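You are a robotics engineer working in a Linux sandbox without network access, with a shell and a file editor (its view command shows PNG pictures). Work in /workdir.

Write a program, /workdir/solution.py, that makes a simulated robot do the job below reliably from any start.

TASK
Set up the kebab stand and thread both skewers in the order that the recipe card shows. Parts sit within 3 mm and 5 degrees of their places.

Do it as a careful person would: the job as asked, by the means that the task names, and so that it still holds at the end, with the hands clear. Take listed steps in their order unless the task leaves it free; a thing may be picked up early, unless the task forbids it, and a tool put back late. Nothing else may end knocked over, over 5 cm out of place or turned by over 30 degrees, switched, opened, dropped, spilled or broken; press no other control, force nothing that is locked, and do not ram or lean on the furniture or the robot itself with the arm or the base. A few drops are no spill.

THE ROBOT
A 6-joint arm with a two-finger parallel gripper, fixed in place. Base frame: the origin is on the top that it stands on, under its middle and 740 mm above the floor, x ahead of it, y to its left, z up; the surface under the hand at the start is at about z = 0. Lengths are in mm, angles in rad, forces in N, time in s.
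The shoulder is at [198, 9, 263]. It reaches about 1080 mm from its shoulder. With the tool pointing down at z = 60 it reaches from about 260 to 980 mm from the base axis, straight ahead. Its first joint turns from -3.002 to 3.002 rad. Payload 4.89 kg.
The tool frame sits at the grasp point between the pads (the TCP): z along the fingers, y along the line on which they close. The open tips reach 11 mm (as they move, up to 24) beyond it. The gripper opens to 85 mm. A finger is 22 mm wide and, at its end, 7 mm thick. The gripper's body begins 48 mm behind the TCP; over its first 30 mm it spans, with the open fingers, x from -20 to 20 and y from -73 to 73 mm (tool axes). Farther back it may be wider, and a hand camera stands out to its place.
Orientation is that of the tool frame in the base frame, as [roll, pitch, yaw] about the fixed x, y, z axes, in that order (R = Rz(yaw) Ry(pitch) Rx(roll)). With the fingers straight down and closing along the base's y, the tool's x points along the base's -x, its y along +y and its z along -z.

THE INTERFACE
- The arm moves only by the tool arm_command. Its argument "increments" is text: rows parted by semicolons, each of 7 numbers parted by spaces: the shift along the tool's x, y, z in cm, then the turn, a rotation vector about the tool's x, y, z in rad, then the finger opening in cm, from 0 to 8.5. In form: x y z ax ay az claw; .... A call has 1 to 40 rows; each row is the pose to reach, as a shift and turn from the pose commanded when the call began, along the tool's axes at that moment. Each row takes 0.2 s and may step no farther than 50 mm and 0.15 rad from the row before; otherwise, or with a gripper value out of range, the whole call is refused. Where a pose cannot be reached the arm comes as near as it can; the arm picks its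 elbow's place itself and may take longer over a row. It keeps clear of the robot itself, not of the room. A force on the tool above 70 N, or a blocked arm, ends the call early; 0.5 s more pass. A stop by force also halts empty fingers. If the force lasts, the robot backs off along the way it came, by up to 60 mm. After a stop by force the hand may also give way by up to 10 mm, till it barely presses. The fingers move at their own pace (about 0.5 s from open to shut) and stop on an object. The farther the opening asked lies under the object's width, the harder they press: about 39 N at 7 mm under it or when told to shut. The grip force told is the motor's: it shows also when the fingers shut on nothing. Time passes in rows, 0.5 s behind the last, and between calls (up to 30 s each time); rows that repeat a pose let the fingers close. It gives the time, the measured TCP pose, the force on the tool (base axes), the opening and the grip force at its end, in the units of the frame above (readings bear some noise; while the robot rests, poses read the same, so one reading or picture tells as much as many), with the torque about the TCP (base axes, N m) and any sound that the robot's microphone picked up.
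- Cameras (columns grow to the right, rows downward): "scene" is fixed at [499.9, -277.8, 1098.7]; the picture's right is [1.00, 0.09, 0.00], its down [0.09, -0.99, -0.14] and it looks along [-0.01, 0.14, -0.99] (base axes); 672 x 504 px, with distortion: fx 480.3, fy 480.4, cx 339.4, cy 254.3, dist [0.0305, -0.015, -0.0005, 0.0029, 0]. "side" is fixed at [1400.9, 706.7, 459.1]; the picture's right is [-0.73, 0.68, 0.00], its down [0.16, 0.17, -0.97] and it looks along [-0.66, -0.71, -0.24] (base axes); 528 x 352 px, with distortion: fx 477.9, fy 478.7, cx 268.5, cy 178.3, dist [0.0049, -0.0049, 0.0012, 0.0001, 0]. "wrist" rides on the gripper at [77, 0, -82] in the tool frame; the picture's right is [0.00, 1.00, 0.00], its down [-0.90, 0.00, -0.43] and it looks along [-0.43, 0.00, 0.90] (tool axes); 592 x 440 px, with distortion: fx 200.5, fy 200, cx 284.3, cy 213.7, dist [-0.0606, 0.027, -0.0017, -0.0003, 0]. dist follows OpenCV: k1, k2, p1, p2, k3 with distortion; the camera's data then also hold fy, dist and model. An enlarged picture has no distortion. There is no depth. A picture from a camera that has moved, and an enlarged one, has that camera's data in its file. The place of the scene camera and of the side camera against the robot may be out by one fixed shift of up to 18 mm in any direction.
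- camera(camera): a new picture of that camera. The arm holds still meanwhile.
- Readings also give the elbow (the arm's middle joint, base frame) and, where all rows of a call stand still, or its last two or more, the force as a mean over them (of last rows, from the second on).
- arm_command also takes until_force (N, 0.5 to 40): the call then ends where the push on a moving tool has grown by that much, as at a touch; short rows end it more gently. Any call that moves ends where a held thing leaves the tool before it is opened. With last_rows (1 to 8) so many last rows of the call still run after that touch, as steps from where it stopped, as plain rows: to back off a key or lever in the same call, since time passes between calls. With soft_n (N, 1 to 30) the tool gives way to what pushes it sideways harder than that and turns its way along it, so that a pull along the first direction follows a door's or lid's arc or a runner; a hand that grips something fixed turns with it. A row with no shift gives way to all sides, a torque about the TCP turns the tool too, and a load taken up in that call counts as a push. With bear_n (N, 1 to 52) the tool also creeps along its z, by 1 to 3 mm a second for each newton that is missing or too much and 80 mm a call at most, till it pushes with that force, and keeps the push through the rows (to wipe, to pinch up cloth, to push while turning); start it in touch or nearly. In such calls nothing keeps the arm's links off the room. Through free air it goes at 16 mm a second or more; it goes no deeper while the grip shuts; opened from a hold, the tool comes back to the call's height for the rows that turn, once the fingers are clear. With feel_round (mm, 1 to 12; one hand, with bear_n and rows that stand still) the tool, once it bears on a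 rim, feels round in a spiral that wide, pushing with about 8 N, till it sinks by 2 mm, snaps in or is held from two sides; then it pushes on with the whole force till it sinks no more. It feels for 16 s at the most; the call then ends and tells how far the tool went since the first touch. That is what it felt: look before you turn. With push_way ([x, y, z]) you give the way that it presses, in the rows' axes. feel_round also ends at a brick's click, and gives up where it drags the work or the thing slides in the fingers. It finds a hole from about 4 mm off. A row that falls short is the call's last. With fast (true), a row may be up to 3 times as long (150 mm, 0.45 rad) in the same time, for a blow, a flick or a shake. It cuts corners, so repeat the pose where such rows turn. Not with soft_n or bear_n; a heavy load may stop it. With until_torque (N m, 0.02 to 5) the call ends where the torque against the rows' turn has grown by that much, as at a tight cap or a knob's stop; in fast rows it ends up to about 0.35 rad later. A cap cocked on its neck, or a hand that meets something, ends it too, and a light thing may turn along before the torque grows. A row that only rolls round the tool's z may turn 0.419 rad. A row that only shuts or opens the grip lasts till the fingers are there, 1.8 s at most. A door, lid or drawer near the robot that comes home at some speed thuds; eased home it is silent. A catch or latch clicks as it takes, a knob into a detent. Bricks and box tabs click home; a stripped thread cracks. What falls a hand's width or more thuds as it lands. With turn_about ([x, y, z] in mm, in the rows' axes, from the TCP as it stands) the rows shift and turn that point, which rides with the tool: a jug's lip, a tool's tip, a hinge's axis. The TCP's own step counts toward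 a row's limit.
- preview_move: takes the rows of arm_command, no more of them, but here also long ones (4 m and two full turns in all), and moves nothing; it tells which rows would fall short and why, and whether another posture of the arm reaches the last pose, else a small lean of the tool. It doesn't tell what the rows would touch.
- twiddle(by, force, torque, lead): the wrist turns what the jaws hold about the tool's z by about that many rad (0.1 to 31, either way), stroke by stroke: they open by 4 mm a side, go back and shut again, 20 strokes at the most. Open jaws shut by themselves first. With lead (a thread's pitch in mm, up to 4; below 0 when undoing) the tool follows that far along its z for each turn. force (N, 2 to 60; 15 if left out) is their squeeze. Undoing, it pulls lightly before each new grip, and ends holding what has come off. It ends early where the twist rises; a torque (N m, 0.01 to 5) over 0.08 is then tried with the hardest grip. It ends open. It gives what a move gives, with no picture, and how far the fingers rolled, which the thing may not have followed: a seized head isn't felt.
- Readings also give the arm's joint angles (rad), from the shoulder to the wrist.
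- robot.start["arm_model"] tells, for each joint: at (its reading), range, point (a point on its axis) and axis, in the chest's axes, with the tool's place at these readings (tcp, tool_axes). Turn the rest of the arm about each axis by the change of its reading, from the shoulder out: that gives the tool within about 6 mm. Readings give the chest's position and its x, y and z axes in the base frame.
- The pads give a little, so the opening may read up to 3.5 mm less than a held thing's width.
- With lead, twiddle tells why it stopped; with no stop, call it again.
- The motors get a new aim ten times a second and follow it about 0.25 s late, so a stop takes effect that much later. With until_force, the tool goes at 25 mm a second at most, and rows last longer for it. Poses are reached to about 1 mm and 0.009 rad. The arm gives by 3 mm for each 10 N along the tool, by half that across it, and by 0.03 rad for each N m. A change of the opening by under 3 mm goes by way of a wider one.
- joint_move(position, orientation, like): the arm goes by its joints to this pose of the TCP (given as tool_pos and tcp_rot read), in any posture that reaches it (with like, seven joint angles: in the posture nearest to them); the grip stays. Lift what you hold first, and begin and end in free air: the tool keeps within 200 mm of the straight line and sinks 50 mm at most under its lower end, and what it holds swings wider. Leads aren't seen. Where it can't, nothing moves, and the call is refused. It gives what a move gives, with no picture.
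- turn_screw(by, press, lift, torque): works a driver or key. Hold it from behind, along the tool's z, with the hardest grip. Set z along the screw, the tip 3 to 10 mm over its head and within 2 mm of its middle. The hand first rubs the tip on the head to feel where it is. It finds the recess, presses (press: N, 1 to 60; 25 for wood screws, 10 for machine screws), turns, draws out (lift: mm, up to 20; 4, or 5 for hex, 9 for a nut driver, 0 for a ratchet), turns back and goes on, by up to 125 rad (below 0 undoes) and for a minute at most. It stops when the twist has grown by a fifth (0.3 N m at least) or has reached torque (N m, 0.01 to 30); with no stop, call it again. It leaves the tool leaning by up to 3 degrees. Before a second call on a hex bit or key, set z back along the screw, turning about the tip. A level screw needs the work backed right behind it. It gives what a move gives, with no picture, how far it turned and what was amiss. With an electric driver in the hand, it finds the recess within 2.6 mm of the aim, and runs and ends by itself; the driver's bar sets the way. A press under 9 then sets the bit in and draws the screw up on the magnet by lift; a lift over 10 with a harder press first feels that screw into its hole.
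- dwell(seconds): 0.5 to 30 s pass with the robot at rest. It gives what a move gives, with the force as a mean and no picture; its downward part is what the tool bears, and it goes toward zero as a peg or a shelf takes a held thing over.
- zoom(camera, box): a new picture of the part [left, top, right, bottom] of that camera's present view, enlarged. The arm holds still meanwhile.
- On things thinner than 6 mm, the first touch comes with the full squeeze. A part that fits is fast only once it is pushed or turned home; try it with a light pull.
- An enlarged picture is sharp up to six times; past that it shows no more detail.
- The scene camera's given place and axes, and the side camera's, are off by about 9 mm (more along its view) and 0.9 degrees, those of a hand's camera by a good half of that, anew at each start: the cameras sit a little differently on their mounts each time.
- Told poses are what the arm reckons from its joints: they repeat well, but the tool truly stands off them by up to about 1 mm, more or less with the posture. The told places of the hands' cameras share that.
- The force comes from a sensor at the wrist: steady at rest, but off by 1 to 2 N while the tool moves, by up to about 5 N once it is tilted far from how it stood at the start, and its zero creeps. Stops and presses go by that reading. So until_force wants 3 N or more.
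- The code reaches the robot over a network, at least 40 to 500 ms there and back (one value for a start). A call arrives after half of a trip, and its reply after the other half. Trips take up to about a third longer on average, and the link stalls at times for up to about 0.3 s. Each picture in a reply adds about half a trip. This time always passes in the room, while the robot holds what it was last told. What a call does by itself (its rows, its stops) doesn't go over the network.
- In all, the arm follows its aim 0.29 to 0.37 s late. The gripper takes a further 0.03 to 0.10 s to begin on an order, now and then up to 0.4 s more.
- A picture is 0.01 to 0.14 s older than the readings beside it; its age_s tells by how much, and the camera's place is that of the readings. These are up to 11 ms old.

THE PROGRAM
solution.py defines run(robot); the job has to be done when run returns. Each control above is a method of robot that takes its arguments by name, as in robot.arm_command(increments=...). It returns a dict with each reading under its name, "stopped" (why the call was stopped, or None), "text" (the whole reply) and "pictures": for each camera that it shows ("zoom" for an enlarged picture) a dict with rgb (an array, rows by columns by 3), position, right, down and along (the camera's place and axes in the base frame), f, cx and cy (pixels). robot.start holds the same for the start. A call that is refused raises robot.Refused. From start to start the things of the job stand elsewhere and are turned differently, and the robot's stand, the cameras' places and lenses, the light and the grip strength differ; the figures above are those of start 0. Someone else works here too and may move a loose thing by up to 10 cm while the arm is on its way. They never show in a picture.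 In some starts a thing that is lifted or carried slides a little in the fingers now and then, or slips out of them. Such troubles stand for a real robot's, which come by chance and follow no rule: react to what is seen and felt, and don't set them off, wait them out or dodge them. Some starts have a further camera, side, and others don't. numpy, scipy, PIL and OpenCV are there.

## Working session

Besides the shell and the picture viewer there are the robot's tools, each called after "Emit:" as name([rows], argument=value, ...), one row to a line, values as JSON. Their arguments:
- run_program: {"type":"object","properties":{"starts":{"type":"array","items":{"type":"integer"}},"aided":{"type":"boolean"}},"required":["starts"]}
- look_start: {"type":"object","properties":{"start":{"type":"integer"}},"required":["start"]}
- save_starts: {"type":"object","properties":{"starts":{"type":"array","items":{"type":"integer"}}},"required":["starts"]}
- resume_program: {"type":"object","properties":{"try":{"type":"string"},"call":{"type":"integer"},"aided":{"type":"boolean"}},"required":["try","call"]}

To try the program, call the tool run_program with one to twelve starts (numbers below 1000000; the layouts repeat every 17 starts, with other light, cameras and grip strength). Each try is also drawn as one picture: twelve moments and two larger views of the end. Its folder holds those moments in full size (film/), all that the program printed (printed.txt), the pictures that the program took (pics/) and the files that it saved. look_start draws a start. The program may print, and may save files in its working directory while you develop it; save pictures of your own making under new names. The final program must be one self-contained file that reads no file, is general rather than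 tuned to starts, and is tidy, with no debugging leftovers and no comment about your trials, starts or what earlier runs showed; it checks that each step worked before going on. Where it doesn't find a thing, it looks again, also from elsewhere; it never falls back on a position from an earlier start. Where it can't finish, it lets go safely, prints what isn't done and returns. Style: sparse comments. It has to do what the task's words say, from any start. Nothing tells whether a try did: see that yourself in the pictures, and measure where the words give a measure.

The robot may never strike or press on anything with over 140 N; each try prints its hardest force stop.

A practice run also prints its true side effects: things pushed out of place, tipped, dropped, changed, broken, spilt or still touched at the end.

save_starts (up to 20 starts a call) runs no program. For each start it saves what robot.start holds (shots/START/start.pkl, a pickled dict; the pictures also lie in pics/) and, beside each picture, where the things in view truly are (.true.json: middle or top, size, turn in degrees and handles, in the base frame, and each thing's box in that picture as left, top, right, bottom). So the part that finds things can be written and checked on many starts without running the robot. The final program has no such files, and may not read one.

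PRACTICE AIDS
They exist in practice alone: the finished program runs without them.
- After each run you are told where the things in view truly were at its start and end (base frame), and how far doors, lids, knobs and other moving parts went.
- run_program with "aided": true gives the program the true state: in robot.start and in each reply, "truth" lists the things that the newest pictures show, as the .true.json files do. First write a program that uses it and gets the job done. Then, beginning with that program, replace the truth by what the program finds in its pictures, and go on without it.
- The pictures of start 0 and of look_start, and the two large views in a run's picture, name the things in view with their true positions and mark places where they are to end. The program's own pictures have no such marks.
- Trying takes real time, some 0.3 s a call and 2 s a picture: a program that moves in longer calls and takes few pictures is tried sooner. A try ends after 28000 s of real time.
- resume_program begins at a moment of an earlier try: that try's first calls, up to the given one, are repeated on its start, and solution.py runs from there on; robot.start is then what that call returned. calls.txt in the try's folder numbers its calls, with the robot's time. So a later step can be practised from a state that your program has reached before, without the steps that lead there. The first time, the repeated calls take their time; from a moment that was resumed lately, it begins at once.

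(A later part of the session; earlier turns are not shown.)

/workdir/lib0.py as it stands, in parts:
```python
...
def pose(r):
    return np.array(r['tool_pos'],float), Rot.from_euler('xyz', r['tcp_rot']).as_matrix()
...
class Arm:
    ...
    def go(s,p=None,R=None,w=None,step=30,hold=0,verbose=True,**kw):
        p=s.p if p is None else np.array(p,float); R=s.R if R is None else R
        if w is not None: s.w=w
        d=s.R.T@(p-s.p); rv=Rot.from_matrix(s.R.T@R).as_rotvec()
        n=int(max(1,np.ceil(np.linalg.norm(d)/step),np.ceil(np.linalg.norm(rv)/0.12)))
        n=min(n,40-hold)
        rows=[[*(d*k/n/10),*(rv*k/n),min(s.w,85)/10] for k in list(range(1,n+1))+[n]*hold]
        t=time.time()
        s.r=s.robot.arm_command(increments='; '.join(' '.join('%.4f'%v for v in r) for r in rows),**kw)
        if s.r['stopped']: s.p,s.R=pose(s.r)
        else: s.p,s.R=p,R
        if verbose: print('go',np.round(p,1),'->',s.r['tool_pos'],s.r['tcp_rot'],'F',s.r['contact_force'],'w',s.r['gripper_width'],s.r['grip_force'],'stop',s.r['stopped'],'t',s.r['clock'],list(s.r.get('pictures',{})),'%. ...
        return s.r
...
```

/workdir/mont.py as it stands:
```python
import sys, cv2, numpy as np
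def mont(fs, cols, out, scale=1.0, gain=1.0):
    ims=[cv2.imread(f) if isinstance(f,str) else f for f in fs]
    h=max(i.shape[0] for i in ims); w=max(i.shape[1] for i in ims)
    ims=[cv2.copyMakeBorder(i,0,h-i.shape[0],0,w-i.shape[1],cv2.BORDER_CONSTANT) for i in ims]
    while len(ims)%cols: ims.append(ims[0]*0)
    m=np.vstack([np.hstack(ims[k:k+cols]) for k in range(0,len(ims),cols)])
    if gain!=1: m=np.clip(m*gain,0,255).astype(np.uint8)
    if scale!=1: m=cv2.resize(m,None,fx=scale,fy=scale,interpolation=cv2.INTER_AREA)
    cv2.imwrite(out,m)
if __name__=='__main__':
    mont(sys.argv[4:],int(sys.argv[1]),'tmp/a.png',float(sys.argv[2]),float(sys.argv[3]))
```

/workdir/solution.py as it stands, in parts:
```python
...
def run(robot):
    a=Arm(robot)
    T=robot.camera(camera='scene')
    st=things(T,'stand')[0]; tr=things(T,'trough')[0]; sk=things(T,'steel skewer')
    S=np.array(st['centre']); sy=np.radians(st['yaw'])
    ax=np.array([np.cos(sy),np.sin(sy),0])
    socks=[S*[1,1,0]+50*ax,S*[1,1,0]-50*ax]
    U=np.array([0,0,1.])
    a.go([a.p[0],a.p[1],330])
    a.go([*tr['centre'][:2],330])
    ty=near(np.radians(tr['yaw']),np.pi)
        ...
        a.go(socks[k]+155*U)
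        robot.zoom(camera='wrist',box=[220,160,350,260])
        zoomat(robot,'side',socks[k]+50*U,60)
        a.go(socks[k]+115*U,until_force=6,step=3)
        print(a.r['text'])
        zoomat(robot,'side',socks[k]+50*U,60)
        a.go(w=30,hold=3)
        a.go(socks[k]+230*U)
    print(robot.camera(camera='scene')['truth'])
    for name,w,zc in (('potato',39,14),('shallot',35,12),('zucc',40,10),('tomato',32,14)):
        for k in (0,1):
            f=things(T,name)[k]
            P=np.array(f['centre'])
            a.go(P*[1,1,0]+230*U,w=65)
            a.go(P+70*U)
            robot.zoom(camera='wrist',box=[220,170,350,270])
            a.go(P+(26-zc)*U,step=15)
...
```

```bash
cd /workdir; sed -n 1,12p runs/004_start3/calls.txt | cut -c1-200; python3 -c "
import json,pickle,glob,numpy as np
for i in range(17):
    d=pickle.load(open(f'shots/{i}/start.pkl','rb'))
    m=d['arm_model']
    seen={}
    for f in glob.glob(f'shots/{i}/pics/*.true.json'):
        for t in json.load(open(f))['things']:
            seen[(t['name'],tuple(t['centre']))]=t
    b=np.array(m['point'][0][:2])
    r=lambda n:[int(np.linalg.norm(np.array(t['centre'][:2])-b)) for t in seen.values() if n in t['name']]
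    w=d['pictures']['wrist']
    print(i,m['point'][0],m['range'][0],'sk',r('steel'),'tr',r('trough'),'st',r('stand'),'food',sorted(r('potato')+r('tomato')+r('chunk')+r('round')), list(d['pictures']))
    from scipy.spatial.transform import Rotation as Rot
    R=Rot.from_euler('xyz',d['tcp_rot']).as_matrix()
    print('     cam',np.round(R.T@(w['position']-d['tool_pos']),1),np.round(R.T@w['along'],3),np.round(R.T@w['right'],3),w['f'],w['cx'],w['cy'],w['dist'])
"; python3 mont.py 4 1 1.3 $(for i in 1 2 4 6 9 10 11 13 14 15 16 7; do echo shots/$i/pics/000_side.png; done)
```

```text
1 0.2 s camera
2 1.3 s arm_command
3 4.6 s arm_command
4 6.9 s arm_command
5 7.1 s camera
6 9.4 s arm_command
7 9.7 s camera
8 11.6 s arm_command
9 11.8 s zoom
10 14.0 s arm_command
11 14.2 s camera
12 17.8 s arm_command
0 [60.0, 0.0, 0.0] [-2.96706, 2.96706] sk [251, 304] tr [378] st [487] food [507, 510, 513, 575, 666, 791, 809, 876] ['scene', 'wrist', 'side']
     cam [ 75.9   0.  -81.7] [-0.429  0.     0.903] [0.001 1.    0.   ] 200.5 284.3 213.7 [-0.0606  0.027  -0.0017 -0.0003  0.    ]
1 [60.0, 0.0, 0.0] [-2.96706, 2.96706] sk [375, 455] tr [301] st [414] food [434, 533, 548, 635, 675, 687, 753, 813] ['scene', 'wrist', 'side']
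     cam [ 78.    0.1 -81.3] [-0.431 -0.     0.903] [-0.  1.  0.] 200.5 284.3 213.7 [-0.0606  0.027  -0.0017 -0.0003  0.    ]
2 [60.0, 0.0, 0.0] [-2.96706, 2.96706] sk [168, 245] tr [392] st [496] food [286, 370, 515, 533, 647, 703, 819, 846] ['scene', 'wrist', 'side']
     cam [ 76.9  -0.9 -81.6] [-0.43  -0.001  0.903] [-0.002  1.     0.   ] 200.5 284.3 213.7 [-0.0606  0.027  -0.0017 -0.0003  0.    ]
3 [60.0, 0.0, 0.0] [-2.96706, 2.96706] sk [206, 181] tr [281] st [419] food [380, 427, 552, 565, 746, 761, 802, 814] ['scene', 'wrist', 'side']
     cam [ 78.2  -0.4 -81.4] [-0.428 -0.001  0.903] [0.    1.    0.001] 200.5 284.3 213.7 [-0.0606  0.027  -0.0017 -0.0003  0.    ]
4 [60.0, 0.0, 0.0] [-2.96706, 2.96706] sk [279, 318] tr [460] st [460] food [530, 586, 612, 656, 693, 697, 829, 884] ['scene', 'wrist', 'side']
     cam [ 77.9   1.1 -81.3] [-0.428 -0.001  0.903] [-0.002  1.     0.   ] 200.5 284.3 213.7 [-0.0606  0.027  -0.0017 -0.0003  0.    ]
5 [60.0, 0.0, 0.0] [-2.96706, 2.96706] sk [198, 238] tr [259] st [457] food [381, 498, 562, 704, 795, 810, 863, 868] ['scene', 'wrist', 'side']
     cam [ 75.4   0.  -81.6] [-0.428  0.001  0.904] [ 0.     1.    -0.001] 200.5 284.3 213.7 [-0.0606  0.027  -0.0017 -0.0003  0.    ]
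6 [60.0, 0.0, 0.0] [-2.96706, 2.96706] sk [205, 270] tr [403] st [410] food [609, 618, 620, 673, 799, 799, 828, 858] ['scene', 'wrist', 'side']
     cam [ 77.7  -0.6 -81.3] [-0.431 -0.     0.902] [-0.  1.  0.] 200.5 284.3 213.7 [-0.0606  0.027  -0.0017 -0.0003  0.    ]
7 [60.0, 0.0, 0.0] [-2.96706, 2.96706] sk [168, 233] tr [332] st [500] food [477, 489, 536, 613, 620, 717, 765, 929] ['scene', 'wrist', 'side']
     cam [ 78.1  -0.6 -81.5] [-0.43   0.     0.903] [ 0.  1. -0.] 200.5 284.3 213.7 [-0.0606  0.027  -0.0017 -0.0003  0.    ]
8 [60.0, 0.0, 0.0] [-2.96706, 2.96706] sk [194, 255] tr [439] st [463] food [357, 585, 637, 687, 795, 821, 836, 872] ['scene', 'wrist', 'side']
     cam [ 76.6  -1.4 -81.5] [-0.431 -0.     0.902] [-0.001  1.    -0.   ] 200.5 284.3 213.7 [-0.0606  0.027  -0.0017 -0.0003  0.    ]
9 [60.0, 0.0, 0.0] [-2.96706, 2.96706] sk [245, 267] tr [536] st [431] food [503, 580, 595, 652, 887, 894, 901, 923] ['scene', 'wrist', 'side']
     cam [ 77.5   0.5 -81.5] [-0.431  0.002  0.902] [ 0.002  1.    -0.001] 200.5 284.3 213.7 [-0.0606  0.027  -0.0017 -0.0003  0.    ]
10 [60.0, 0.0, 0.0] [-2.96706, 2.96706] sk [329, 409] tr [380] st [297] food [403, 504, 573, 616, 628, 662, 663, 835] ['scene', 'wrist', 'side']
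     cam [ 77.1  -1.1 -81.7] [-0.43  -0.002  0.903] [-0.     1.     0.003] 200.5 284.3 213.7 [-0.0606  0.027  -0.0017 -0.0003  0.    ]
11 [60.0, 0.0, 0.0] [-2.96706, 2.96706] sk [298, 335] tr [393] st [514] food [579, 613, 643, 679, 738, 765, 899, 907] ['scene', 'wrist', 'side']
     cam [ 77.7   1.1 -81.7] [-0.431 -0.001  0.902] [0.001 1.    0.001] 200.5 284.3 213.7 [-0.0606  0.027  -0.0017 -0.0003  0.    ]
12 [60.0, 0.0, 0.0] [-2.96706, 2.96706] sk [237, 315] tr [382] st [455] food [465, 486, 559, 562, 622, 797, 849, 866] ['scene', 'wrist', 'side']
     cam [ 73.2   0.6 -74.3] [-0.431  0.001  0.902] [ 0.001  1.    -0.001] 200.5 284.3 213.7 [-0.0606  0.027  -0.0017 -0.0003  0.    ]
13 [60.0, 0.0, 0.0] [-2.96706, 2.96706] sk [183, 261] tr [366] st [436] food [440, 537, 591, 618, 619, 671, 738, 892] ['scene', 'wrist', 'side']
     cam [ 77.6  -0.8 -81.8] [-0.43   0.001  0.903] [ 0.001  1.    -0.001] 200.5 284.3 213.7 [-0.0606  0.027  -0.0017 -0.0003  0.    ]
14 [60.0, 0.0, 0.0] [-2.96706, 2.96706] sk [368, 446] tr [344] st [481] food [435, 506, 591, 663, 674, 699, 838, 874] ['scene', 'wrist', 'side']
     cam [ 77.   -1.5 -81.6] [-0.43  -0.001  0.903] [0.003 1.    0.003] 200.5 284.3 213.7 [-0.0606  0.027  -0.0017 -0.0003  0.    ]
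15 [60.0, 0.0, 0.0] [-2.96706, 2.96706] sk [213, 237] tr [310] st [558] food [430, 548, 588, 662, 738, 818, 844, 875] ['scene', 'wrist', 'side']
     cam [ 77.8  -0.9 -81.8] [-0.43  -0.001  0.903] [-0.     1.     0.001] 200.5 284.3 213.7 [-0.0606  0.027  -0.0017 -0.0003  0.    ]
16 [60.0, 0.0, 0.0] [-2.96706, 2.96706] sk [225, 268] tr [322] st [471] food [598, 599, 752, 791, 810, 824, 869, 871] ['scene', 'wrist', 'side']
     cam [ 76.6  -0.9 -81.5] [-0.43  -0.     0.903] [0. 1. 0.] 200.5 284.3 213.7 [-0.0606  0.027  -0.0017 -0.0003  0.    ]
```

View /workdir/tmp/a.png

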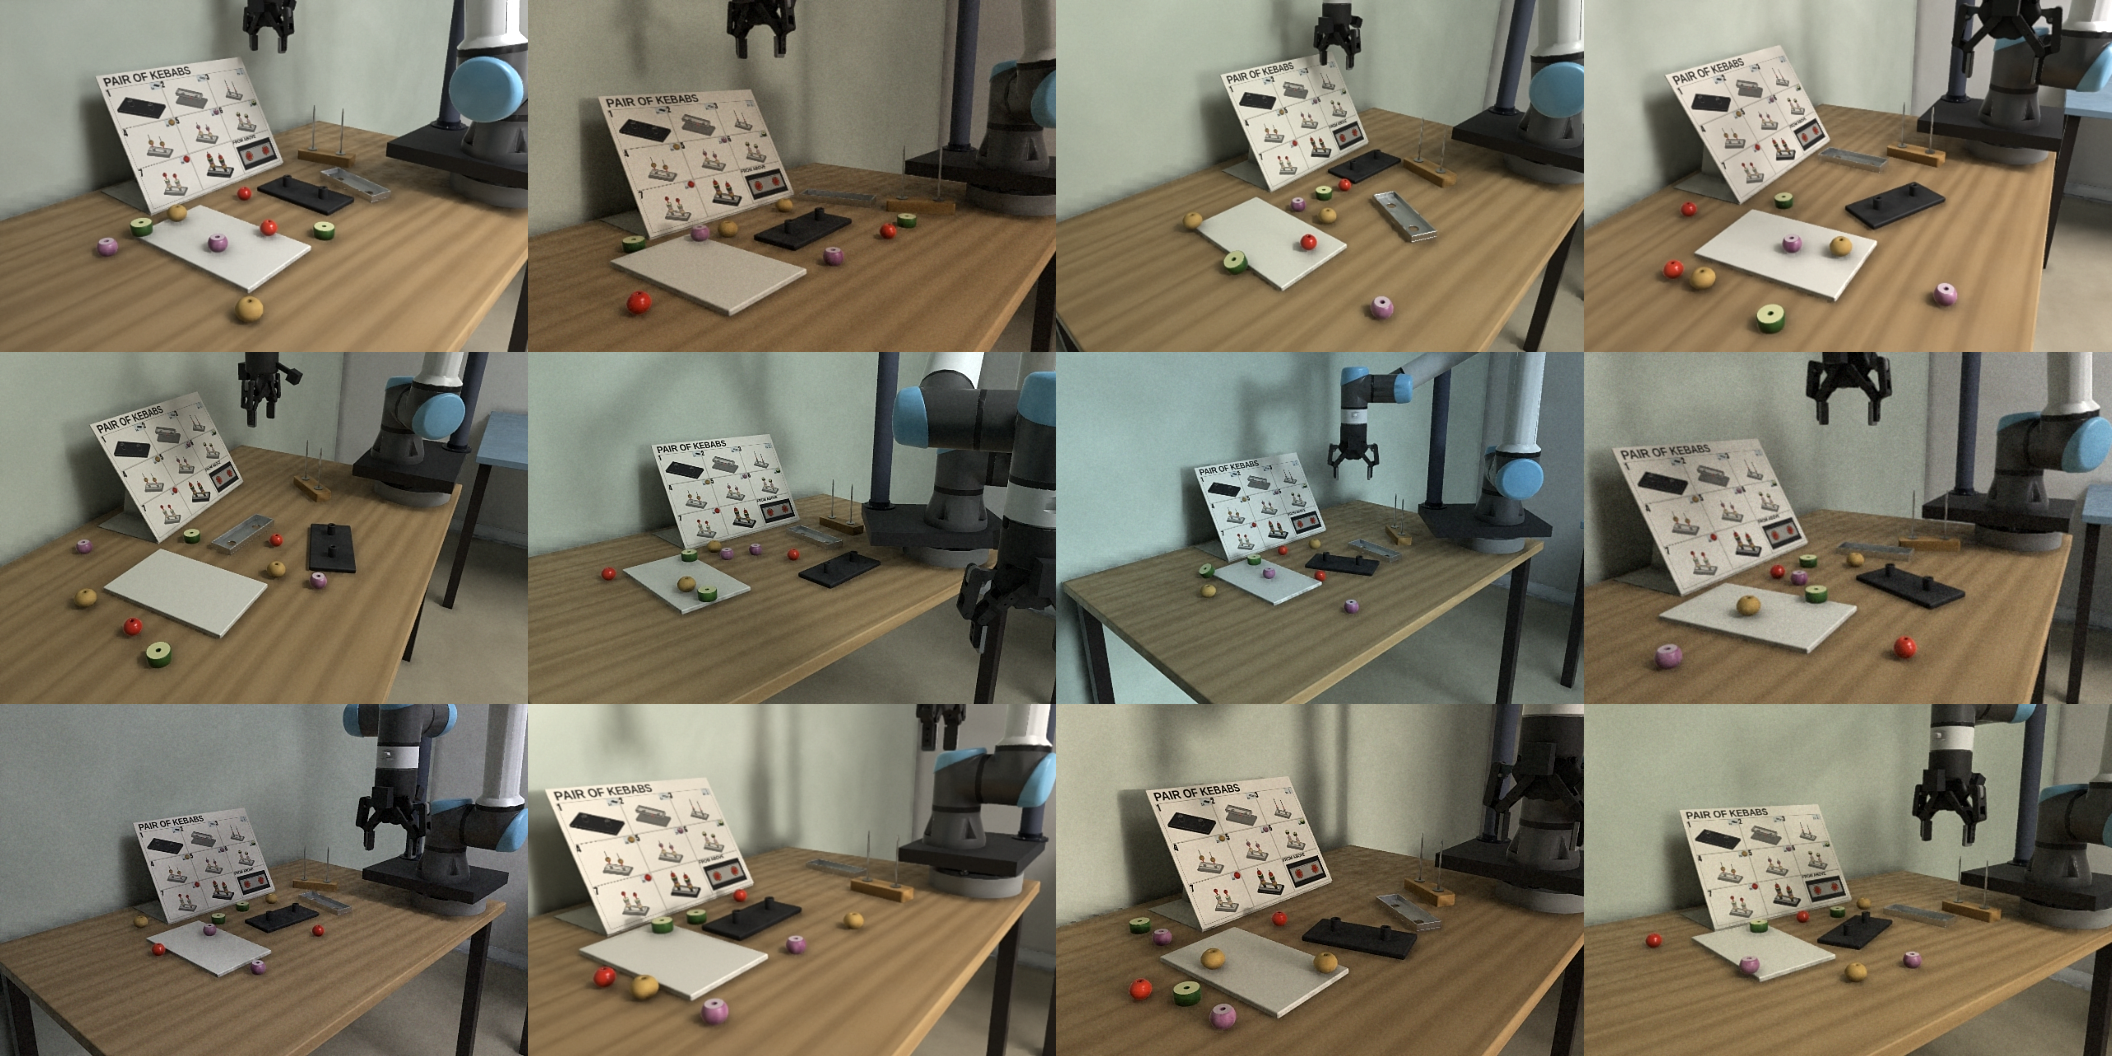

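```bash
cd /workdir; python3 - <<'EOF'
s=open('solution.py').read()
s=s.replace("if s.r['stopped']: s.p,s.R=pose(s.r)","if s.r['stopped'] or np.linalg.norm(pose(s.r)[0]-p)>3: s.p,s.R=pose(s.r)")
s=s.replace("T=robot.camera(camera='scene')","a.go([400,-300,330]);T=robot.camera(camera='side')")
s=s.replace("print(robot.camera(camera='scene')['truth'])","print([(t['name'],t['centre'],t['tilt']) for t in robot.camera(camera='side')['truth']])")
open('solution.py','w').write(s)
s=open('lib0.py').read()
s=s.replace("if s.r['stopped']: s.p,s.R=pose(s.r)","if s.r['stopped'] or np.linalg.norm(pose(s.r)[0]-p)>3: s.p,s.R=pose(s.r)")
open('lib0.py','w').write(s)
EOF
```

```text
(no output)
```

Emit:
run_program(starts=[1], aided=true)

```text
start 1: the program ran to its end; ended at 287 s after 164 calls; force stops 0; side effects: none; picture: runs/005_start1/film.png
truly, at the start (base frame, mm): iron kebab stand middle [338.0, -308.0, 18.0], turned -91.0 degrees; drip trough middle [218.0, -257.0, 9.0], turned -106.0 degrees; steel skewer middle [98.0, -374.0, 77.0], turned -168.0 degrees; baby potato middle [727.0, -106.0, 14.0], turned 36.0 degrees; shallot chunk middle [762.0, -412.0, 12.0], turned 123.0 degrees; zucchini round middle [687.0, -417.0, 20.0], turned -16.0 degrees; cherry tomato middle [438.0, -397.0, 14.0], turned 170.0 degrees; steel skewer middle [115.0, -452.0, 77.0], turned -168.0 degrees; baby potato middle [611.0, -411.0, 24.0], turned 16.0 degrees; shallot chunk middle [637.0, -266.0, 22.0], turned 125.0 degrees; zucchini round middle [460.0, -169.0, 10.0], turned 6.0 degrees; cherry tomato middle [539.0, -236.0, 24.0], turned 88.0 degrees; kebab recipe card middle [414.0, -577.0, 133.0], turned -180.0 degrees; skewer holder middle [107.0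, -413.0, 13.0], turned -168.0 degrees
truly, at the end (base frame, mm): iron kebab stand middle [338.0, -308.0, 18.0], turned -91.0 degrees; drip trough middle [338.0, -308.0, 21.0], turned -91.0 degrees; steel skewer middle [337.0, -358.0, 87.0], turned -170.0 degrees; baby potato middle [757.0, -197.0, 14.0], turned 36.0 degrees; shallot chunk middle [338.0, -359.0, 51.0], turned 116.0 degrees; zucchini round middle [338.0, -358.0, 73.0], turned -20.0 degrees; cherry tomato middle [338.0, -358.0, 97.0], turned 167.0 degrees; steel skewer middle [339.0, -258.0, 87.0], turned -169.0 degrees; baby potato middle [339.0, -258.0, 53.0], turned 16.0 degrees; shallot chunk middle [339.0, -259.0, 79.0], turned 121.0 degrees; zucchini round middle [339.0, -259.0, 101.0], turned 7.0 degrees; cherry tomato middle [339.0, -258.0, 125.0], turned 87.0 degrees; kebab recipe card middle [414.0, -577.0, 133.0], turned -180.0 degrees; skewer holder middle [107.0, -413.0, 13.0], turned -168.0 degrees; white prep board middle [611.0, -288.0, 5.0], turned -177.0 degrees
0. ] -> [340.2, -258.5, 229.7] [-3.139, 0.009, -3.141] F [0.4, 0.1, -0.1] w 31.3 8.4 stop None t 276.4 [] 3.4s
go [ 338.9 -258.   190. ] -> [339.9, -258.0, 189.3] [-3.139, 0.009, -3.141] F [-0.2, -0.1, -0.1] w 31.3 8.6 stop None t 277.7 [] 1.6s
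go [ 338.9 -258.   120. ] -> [340.1, -258.7, 136.1] [-3.139, 0.009, -3.141] F [0.3, -0.3, 0.3] w 31.3 8.2 stop stopped in row 16: the force on the tool changed by as much as was asked; the commanded pose now lies on the row's line, as far along as the tool got t 281.7 [] 8.4s
clock: 281.7
tool_pos: [340.1, -258.7, 136.1]
tcp_rot: [-3.139, 0.009, -3.141]
contact_force: [0.3, -0.3, 0.3]
torque: [0.05, 0.06, -0.01]
gripper_width: 31.3
grip_force: 8.2
joint angles: [-1.108, 0.037, 0.0, 2.447, 2.489, 1.564, -1.108]
elbow: [72.9, -11.0, 688.0]
joints allow a turn about the tool's z of: [4.014, -1.92]
chest position: [0.0, -0.1, 263.0]
chest axes: [[1.0, 0.0, 0.0], [0.0, 1.0, 0.0], [0.0, 0.0, 1.0]]
stopped in row 16: the force on the tool changed by as much as was asked; the commanded pose now lies on the row's line, as far along as the tool got
go [ 340.1 -258.7  136.1] -> [340.1, -258.8, 136.2] [-3.139, 0.009, -3.141] F [-0.1, -0.2, 0.3] w 42.3 0.0 stop None t 284.1 [] 3.5s
clock: 284.1
tool_pos: [340.1, -258.8, 136.2]
tcp_rot: [-3.139, 0.009, -3.141]
contact_force: [-0.1, -0.2, 0.3]
mean force: [0.05, -0.26, 0.33]
torque: [0.05, 0.0, -0.01]
gripper_width: 42.3
grip_force: 0.0
joint angles: [-1.108, 0.037, 0.0, 2.447, 2.489, 1.564, -1.108]
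elbow: [73.0, -9.9, 688.0]
joints allow a turn about the tool's z of: [4.014, -1.92]
chest position: [0.0, -0.1, 263.0]
chest axes: [[1.0, 0.0, 0.0], [0.0, 1.0, 0.0], [0.0, 0.0, 1.0]]
go [ 338.9 -258.   230. ] -> [338.3, -257.9, 230.4] [-3.139, 0.009, -3.141] F [-0.1, -0.2, -0.4] w 42.3 0.1 stop None t 285.8 [] 1.6s
[('iron kebab stand', [338.0, -308.0, 18.0], 0), ('drip trough', [338.0, -308.0, 21.0], 0), ('steel skewer', [337.0, -358.0, 87.0], 0), ('baby potato', [757.0, -197.0, 14.0], 0), ('shallot chunk', [338.0, -359.0, 51.0], 0), ('zucchini round', [338.0, -358.0, 73.0], 0), ('cherry tomato', [338.0, -358.0, 97.0], 0), ('steel skewer', [339.0, -258.0, 87.0], 0), ('baby potato', [339.0, -258.0, 53.0], 0), ('shallot chunk', [339.0, -259.0, 79.0], 0), ('zucchini round', [339.0, -259.0, 101.0], 0), ('cherry tomato', [339.0, -258.0, 125.0], 0), ('kebab recipe card', [414.0, -577.0, 133.0], 0), ('skewer holder', [107.0, -413.0, 13.0], 0), ('white prep board', [611.0, -288.0, 5.0], 0)]
```

```bash
cd /workdir; grep -n '^go' runs/005_start1/printed.txt | sed -e 's/stopped in row \([0-9]*\).*got/STOP\1/' | cut -d: -f2- | awk '{$1="";print}' | grep -v 'w 85\|w 6[45]' | sed -e 's/\[-\?3.1[0-9]*, [-0-9.]*, [-0-9.]*\]//' -e 's/stop None//' -e 's/t [0-9.]* \[\].*//' | head -75; ls runs/005_start1/pics/*.png | wc -l; python3 mont.py 4 0.75 1.3 $(ls runs/005_start1/pics/*.png | grep -v 000_ | sed -n 2,17p)
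```

```text
 [ 218. -257. 24.] -> [218.1, -256.5, 24.4]  F [0.1, -0.1, -0.2] w 58.0 20.7  
 [ 218. -257. 100.] -> [218.1, -256.4, 99.8]  F [0.2, 0.2, -1.7] w 58.0 20.2  
 [ 338. -308. 100.] -> [338.7, -307.1, 99.8]  F [-0.2, -0.2, -1.4] w 58.0 20.9  
 [ 338. -308. 66.] -> [338.2, -307.3, 66.1]  F [-0.1, -0.3, -0.6] w 58.0 20.5  
 [ 338. -308. 30.] -> [338.4, -307.8, 36.2]  F [-0.3, 0.3, 0.4] w 58.0 20.4 stop STOP8 
 [ 338.4 -307.8 36.2] -> [338.3, -307.8, 36.2]  F [0.1, -0.2, 0.0] w 75.7 0.1  
 [ 338.4 -307.8 236.2] -> [338.1, -306.7, 236.5]  F [-0.2, 0.5, 0.0] w 75.7 0.1  
 [ 98. -374. 230.] -> [97.6, -372.9, 230.8]  F [-0.1, 0.1, 0.1] w 40.5 0.1  
 [ 98. -374. 165.] -> [97.9, -373.1, 166.2]  F [-0.1, 0.0, 0.4] w 40.5 0.0  
 [ 98. -374. 115.] -> [97.8, -373.2, 116.0]  F [-0.1, 0.4, 0.4] w 40.5 0.1  
 [ 98. -374. 115.] -> [97.8, -373.1, 116.0]  F [0.0, 0.2, 0.6] w 4.8 18.1  
 [ 98. -374. 160.] -> [98.1, -373.0, 160.6]  F [-0.4, 0.1, -0.2] w 4.8 17.9  
 [ 98. -374. 280.] -> [98.2, -372.3, 280.8]  F [-0.1, 0.1, -0.4] w 4.8 18.1  
 [ 337.1 -358. 280. ] -> [337.7, -357.1, 281.0]  F [-0.1, 0.1, -0.2] w 4.8 17.7  
 [ 337.1 -358. 155. ] -> [337.1, -357.0, 155.7]  F [0.2, 0.4, -0.2] w 4.8 17.8  
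 [ 337.1 -358. 115. ] -> [337.2, -358.0, 125.9]  F [0.0, 0.1, 0.6] w 4.8 17.9 stop STOP13 
 [ 337.2 -358. 125.9] -> [337.3, -358.1, 124.8]  F [0.1, 0.0, 0.3] w 29.9 0.1  
 [ 337.1 -358. 230. ] -> [337.0, -357.3, 229.4]  F [-0.3, 0.0, -0.3] w 29.9 0.0  
 [ 115. -452. 230.] -> [114.4, -452.1, 228.7]  F [-0.1, 0.4, 0.0] w 40.0 0.0  
 [ 115. -452. 165.] -> [114.4, -451.6, 163.6]  F [-0.1, -0.1, 0.3] w 40.0 0.1  
 [ 115. -452. 115.] -> [114.6, -451.8, 114.4]  F [-0.3, 0.4, 0.5] w 40.0 0.1  
 [ 115. -452. 115.] -> [114.7, -451.7, 113.9]  F [0.1, -0.1, 0.2] w 4.8 17.9  
 [ 115. -452. 160.] -> [114.7, -451.5, 159.1]  F [0.1, 0.3, -0.7] w 4.8 17.5  
 [ 115. -452. 280.] -> [114.9, -451.3, 279.0]  F [-0.1, -0.6, -0.4] w 4.8 17.4  
 [ 338.9 -258. 280. ] -> [338.4, -257.2, 278.9]  F [-0.1, -0.1, -0.3] w 4.8 17.3  
 [ 338.9 -258. 155. ] -> [338.7, -257.5, 154.3]  F [0.1, 0.3, -0.4] w 4.8 18.1  
 [ 338.9 -258. 115. ] -> [338.9, -258.0, 123.5]  F [0.1, -0.1, 0.4] w 4.8 18.1 stop STOP13 
 [ 338.9 -258. 123.5] -> [338.9, -258.0, 123.5]  F [-0.1, 0.0, 0.4] w 29.9 0.1  
 [ 338.9 -258. 230. ] -> [338.3, -257.0, 230.2]  F [0.1, -0.3, -0.2] w 29.9 0.1  
 [ 727. -106. 26.] -> [726.1, -105.1, 25.8]  F [-0.1, 0.2, 0.2] w 34.9 0.0  
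 [ 727. -106. 230.] -> [725.8, -104.8, 229.5]  F [-0.3, -0.2, -0.2] w 34.9 0.0  
 [ 337.1 -358. 230. ] -> [336.5, -357.0, 230.5]  F [0.3, 0.1, -0.1] w 34.9 0.1  
 [ 337.1 -358. 190. ] -> [337.4, -357.7, 190.3]  F [0.5, -0.2, -0.2] w 34.9 0.1  
 [ 337.1 -358. 120. ] -> [336.7, -357.8, 120.4]  F [-0.3, 0.1, 0.2] w 34.9 0.1  
 [ 337.1 -358. 120. ] -> [336.7, -357.8, 120.4]  F [0.0, -0.3, -0.2] w 48.8 0.1  
 [ 337.1 -358. 230. ] -> [337.1, -357.2, 230.4]  F [-0.1, 0.3, -0.5] w 48.8 0.0  
 [ 611. -411. 36.] -> [610.8, -409.9, 36.1]  F [0.0, -0.6, 0.3] w 36.7 3.5  
 [ 611. -411. 230.] -> [610.5, -409.8, 230.2]  F [0.3, 0.2, -0.9] w 36.7 2.4  
 [ 338.9 -258. 230. ] -> [459.9, -325.1, 230.2]  F [-0.3, 0.2, 0.1] w 36.0 1.5 stop stopped in row 8: the held thing left the tool; the commanded pose is now the measured one 
 [ 338.9 -258. 190. ] -> [339.9, -258.8, 189.1]  F [0.3, 0.2, -0.5] w 36.0 1.7  
 [ 338.9 -258. 120. ] -> [339.9, -258.7, 119.2]  F [0.1, 0.2, -0.5] w 36.0 1.6  
 [ 338.9 -258. 120. ] -> [339.9, -258.7, 119.3]  F [0.0, -0.1, 0.2] w 48.8 0.0  
 [ 338.9 -258. 230. ] -> [339.5, -258.4, 229.3]  F [0.2, 0.0, -0.7] w 48.8 0.1  
 [ 762. -412. 26.] -> [763.1, -412.9, 25.8]  F [-0.1, 0.1, 0.2] w 33.7 5.9  
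 [ 762. -412. 230.] -> [762.9, -412.5, 230.1]  F [0.1, 0.2, -0.5] w 33.2 6.4  
 [ 337.1 -358. 230. ] -> [338.0, -358.1, 229.6]  F [0.1, -0.4, 0.2] w 33.2 6.0  
 [ 337.1 -358. 190. ] -> [338.5, -358.1, 189.7]  F [-0.1, 0.2, 0.1] w 33.2 6.5  
 [ 337.1 -358. 120. ] -> [338.6, -358.6, 119.8]  F [-0.1, 0.0, 0.0] w 33.2 6.1  
 [ 337.1 -358. 120. ] -> [338.7, -358.6, 119.8]  F [0.2, 0.2, -0.2] w 44.9 0.1  
 [ 337.1 -358. 230. ] -> [338.2, -358.2, 230.0]  F [0.0, 0.1, -0.4] w 44.9 0.0  
 [ 637. -266. 36.] -> [638.6, -266.8, 36.7]  F [-0.6, -0.2, 2.4] w 33.7 7.8  
 [ 637. -266. 230.] -> [638.1, -266.6, 230.1]  F [-0.1, -0.3, -0.3] w 33.7 6.9  
 [ 338.9 -258. 230. ] -> [339.6, -258.2, 228.9]  F [0.1, -0.2, -0.5] w 33.7 7.6  
 [ 338.9 -258. 190. ] -> [340.3, -258.8, 189.6]  F [-0.1, 0.4, -0.2] w 33.7 7.0  
 [ 338.9 -258. 120. ] -> [340.3, -258.8, 119.1]  F [0.4, -0.3, 0.0] w 33.7 7.3  
 [ 338.9 -258. 120. ] -> [340.3, -258.9, 119.2]  F [0.2, 0.0, 0.2] w 45.2 0.1  
 [ 338.9 -258. 230. ] -> [340.0, -258.2, 229.3]  F [0.0, -0.1, -0.3] w 45.2 0.0  
 [ 687. -417. 36.] -> [688.1, -417.5, 36.2]  F [0.1, -0.5, 0.7] w 38.1 3.9  
 [ 687. -417. 230.] -> [688.1, -417.1, 230.6]  F [-0.1, -0.3, -0.6] w 36.7 1.8  
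 [ 337.1 -358. 230. ] -> [337.8, -358.4, 229.8]  F [0.2, -0.6, 0.3] w 36.7 1.3  
 [ 337.1 -358. 190. ] -> [338.2, -358.7, 190.0]  F [-0.1, -0.3, -0.1] w 36.7 1.4  
 [ 337.1 -358. 120. ] -> [338.3, -358.8, 119.6]  F [-0.4, -0.1, -0.1] w 36.7 1.7  
 [ 337.1 -358. 120. ] -> [338.4, -358.8, 119.7]  F [0.0, -0.2, 0.1] w 50.0 0.1  
 [ 337.1 -358. 230. ] -> [338.4, -358.1, 229.7]  F [0.2, -0.2, -0.3] w 50.0 0.1  
 [ 460. -169. 26.] -> [461.3, -169.8, 25.4]  F [-0.2, -0.1, 0.1] w 38.8 7.3  
 [ 460. -169. 230.] -> [460.3, -169.0, 229.5]  F [-0.1, -0.1, -0.7] w 38.8 7.0  
 [ 338.9 -258. 230. ] -> [339.2, -258.1, 229.5]  F [0.0, 0.0, -0.3] w 38.8 7.6  
 [ 338.9 -258. 190. ] -> [339.6, -258.6, 189.6]  F [-0.2, -0.3, -0.1] w 38.8 7.3  
 [ 338.9 -258. 120. ] -> [340.1, -258.8, 119.0]  F [-0.4, -0.1, -0.2] w 38.8 7.6  
 [ 338.9 -258. 120. ] -> [340.2, -258.9, 119.2]  F [-0.1, -0.1, 0.0] w 50.3 0.1  
 [ 338.9 -258. 230. ] -> [339.9, -258.5, 228.9]  F [-0.1, -0.1, -0.2] w 50.3 0.0  
 [ 438. -397. 26.] -> [439.6, -397.5, 26.0]  F [-0.1, -0.6, 0.3] w 30.8 6.4  
 [ 438. -397. 230.] -> [439.0, -397.5, 230.3]  F [-0.4, -0.5, -0.1] w 30.8 7.1  
 [ 337.1 -358. 230. ] -> [337.7, -358.5, 229.3]  F [0.2, -0.1, -0.5] w 30.8 6.4  
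 [ 337.1 -358. 190. ] -> [337.9, -358.4, 189.4]  F [0.0, -0.3, -0.6] w 30.8 7.0  
53
```

View /workdir/tmp/a.png

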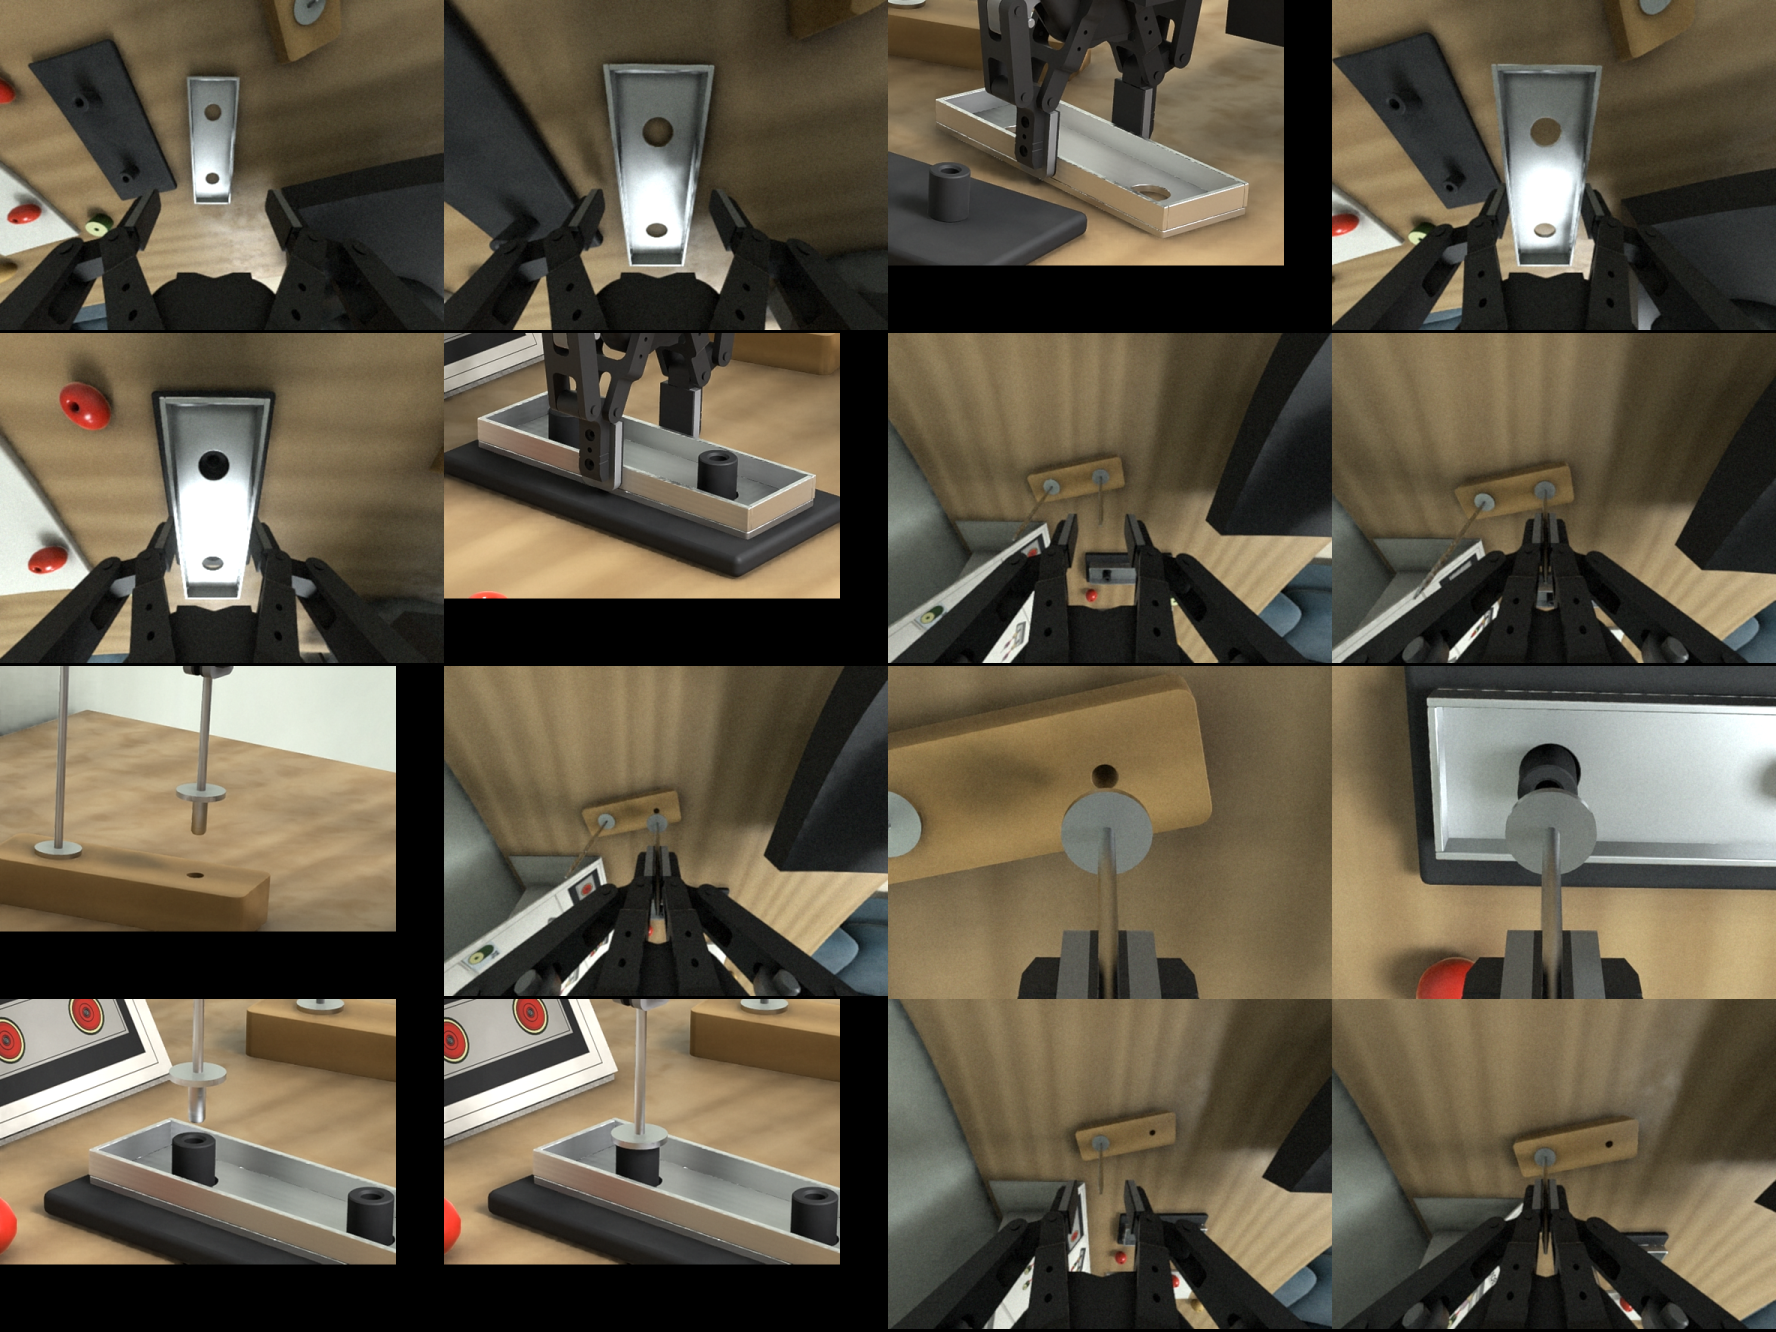

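```bash
cd /workdir; python3 mont.py 5 0.62 1.3 $(ls runs/005_start1/pics/*.png | grep -v 000_ | sed -n '27,29p;30,32p;36,38p;42,44p;47,49p')
```

```text
(no output)
```

View /workdir/tmp/a.png

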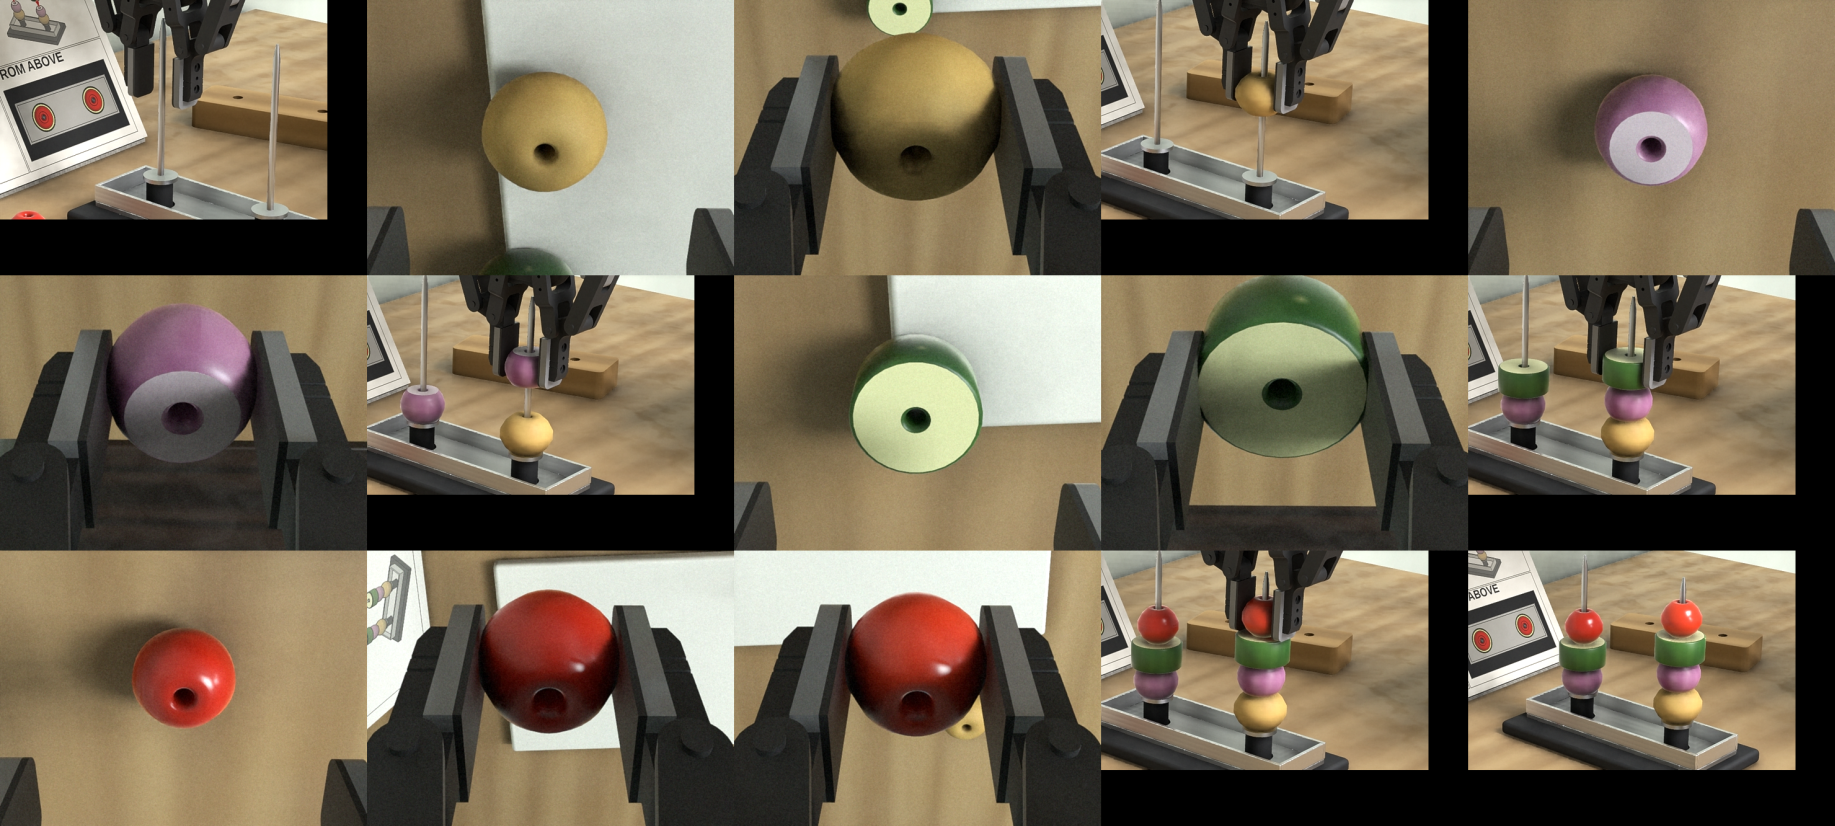

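```bash
cd /workdir; grep -i 'sound\|thud\|click' runs/005_start1/printed.txt | sort | uniq -c | head
cat > kin.py <<'EOF'
import numpy as np
from scipy.spatial.transform import Rotation as Rot
class Kin:
    def __init__(s, start):
        m=start['arm_model']; keep=[i for i,a in enumerate(m['axis']) if np.linalg.norm(a)>.5]
        c=np.array(start['chest position']); s.keep=keep
        s.q0=np.array(m['at'])[keep]; s.lim=np.array(m['range'])[keep]
        s.pt=np.array(m['point'])[keep]+c; s.ax=np.array(m['axis'])[keep]; s.ax/=np.linalg.norm(s.ax,axis=1)[:,None]
        s.tcp=np.array(m['tcp'])+c; s.R0=Rot.from_matrix(np.array(m['tool_axes']).T).as_matrix()
    def chain(s,q):
        R=np.eye(3); t=np.zeros(3); pts=[]; axs=[]
        for p,a,d in zip(s.pt,s.ax,q-s.q0):
            pts.append(R@p+t); axs.append(R@a)
            T=Rot.from_rotvec(a*d).as_matrix()
            t=t+R@(p-T@p); R=R@T
        return np.array(pts),np.array(axs),R@s.tcp+t,R@s.R0
EOF
python3 - <<'EOF'
import pickle,numpy as np
from kin import *
np.set_printoptions(precision=3,suppress=True)
for i in (0,3,9,12):
    d=pickle.load(open(f'/workdir/shots/{i}/start.pkl','rb'))
    k=Kin(d)
    P,A,p,R=k.chain(np.array([0,0,np.pi/2,np.pi/2,np.pi/2,0]))
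    print(i,P.round(1).tolist(),A.round(3).tolist(),p,R.round(3).tolist())
EOF
```

```text
0 [[59.8, 0.1, 263.0], [59.8, 138.1, 263.0], [59.8, 7.1, 688.0], [451.8, 7.1, 688.0], [451.8, 134.1, 688.0], [551.8, 134.1, 588.0]] [[0.0, 0.0, 1.0], [-0.0, 1.0, 0.0], [-0.0, 1.0, 0.0], [0.0, -1.0, 0.0], [-1.0, -0.0, 0.0], [-0.0, 0.0, -1.0]] [551.701 134.08  445.912] [[-1.0, 0.0, -0.0], [0.0, 1.0, 0.0], [0.0, 0.0, -1.0]]
3 [[60.1, -0.1, 263.1], [60.1, 137.9, 263.1], [60.1, 6.9, 688.1], [452.1, 6.9, 688.1], [452.1, 133.9, 688.1], [552.1, 133.9, 588.2]] [[0.0, 0.0, 1.0], [0.0, 1.0, 0.0], [0.0, 1.0, -0.0], [-0.0, -1.0, 0.0], [-1.0, 0.0, -0.0], [0.0, 0.0, -1.0]] [552.024 133.921 446.076] [[-1.0, -0.0, 0.0], [-0.0, 1.0, 0.0], [-0.0, 0.0, -1.0]]
9 [[59.9, 0.0, 263.1], [59.9, 138.0, 263.1], [60.0, 7.0, 688.1], [451.9, 7.0, 688.1], [452.0, 134.0, 688.1], [551.9, 134.0, 588.1]] [[0.0, 0.0, 1.0], [0.0, 1.0, 0.0], [0.0, 1.0, -0.0], [-0.0, -1.0, 0.0], [-1.0, 0.0, -0.0], [0.0, -0.0, -1.0]] [551.985 133.987 446.078] [[-1.0, 0.0, 0.0], [0.0, 1.0, -0.0], [-0.0, -0.0, -1.0]]
12 [[60.0, 0.1, 263.1], [60.0, 138.1, 263.1], [60.0, 7.1, 688.2], [451.9, 7.1, 688.1], [451.9, 134.1, 688.1], [552.0, 134.0, 588.1]] [[0.0, 0.0, 1.0], [0.0, 1.0, 0.0], [0.0, 1.0, 0.0], [-0.0, -1.0, -0.0], [-1.0, 0.0, 0.0], [-0.0, -0.0, -1.0]] [552.022 134.119 446.08 ] [[-1.0, -0.0, -0.0], [-0.0, 1.0, -0.0], [0.0, -0.0, -1.0]]
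```

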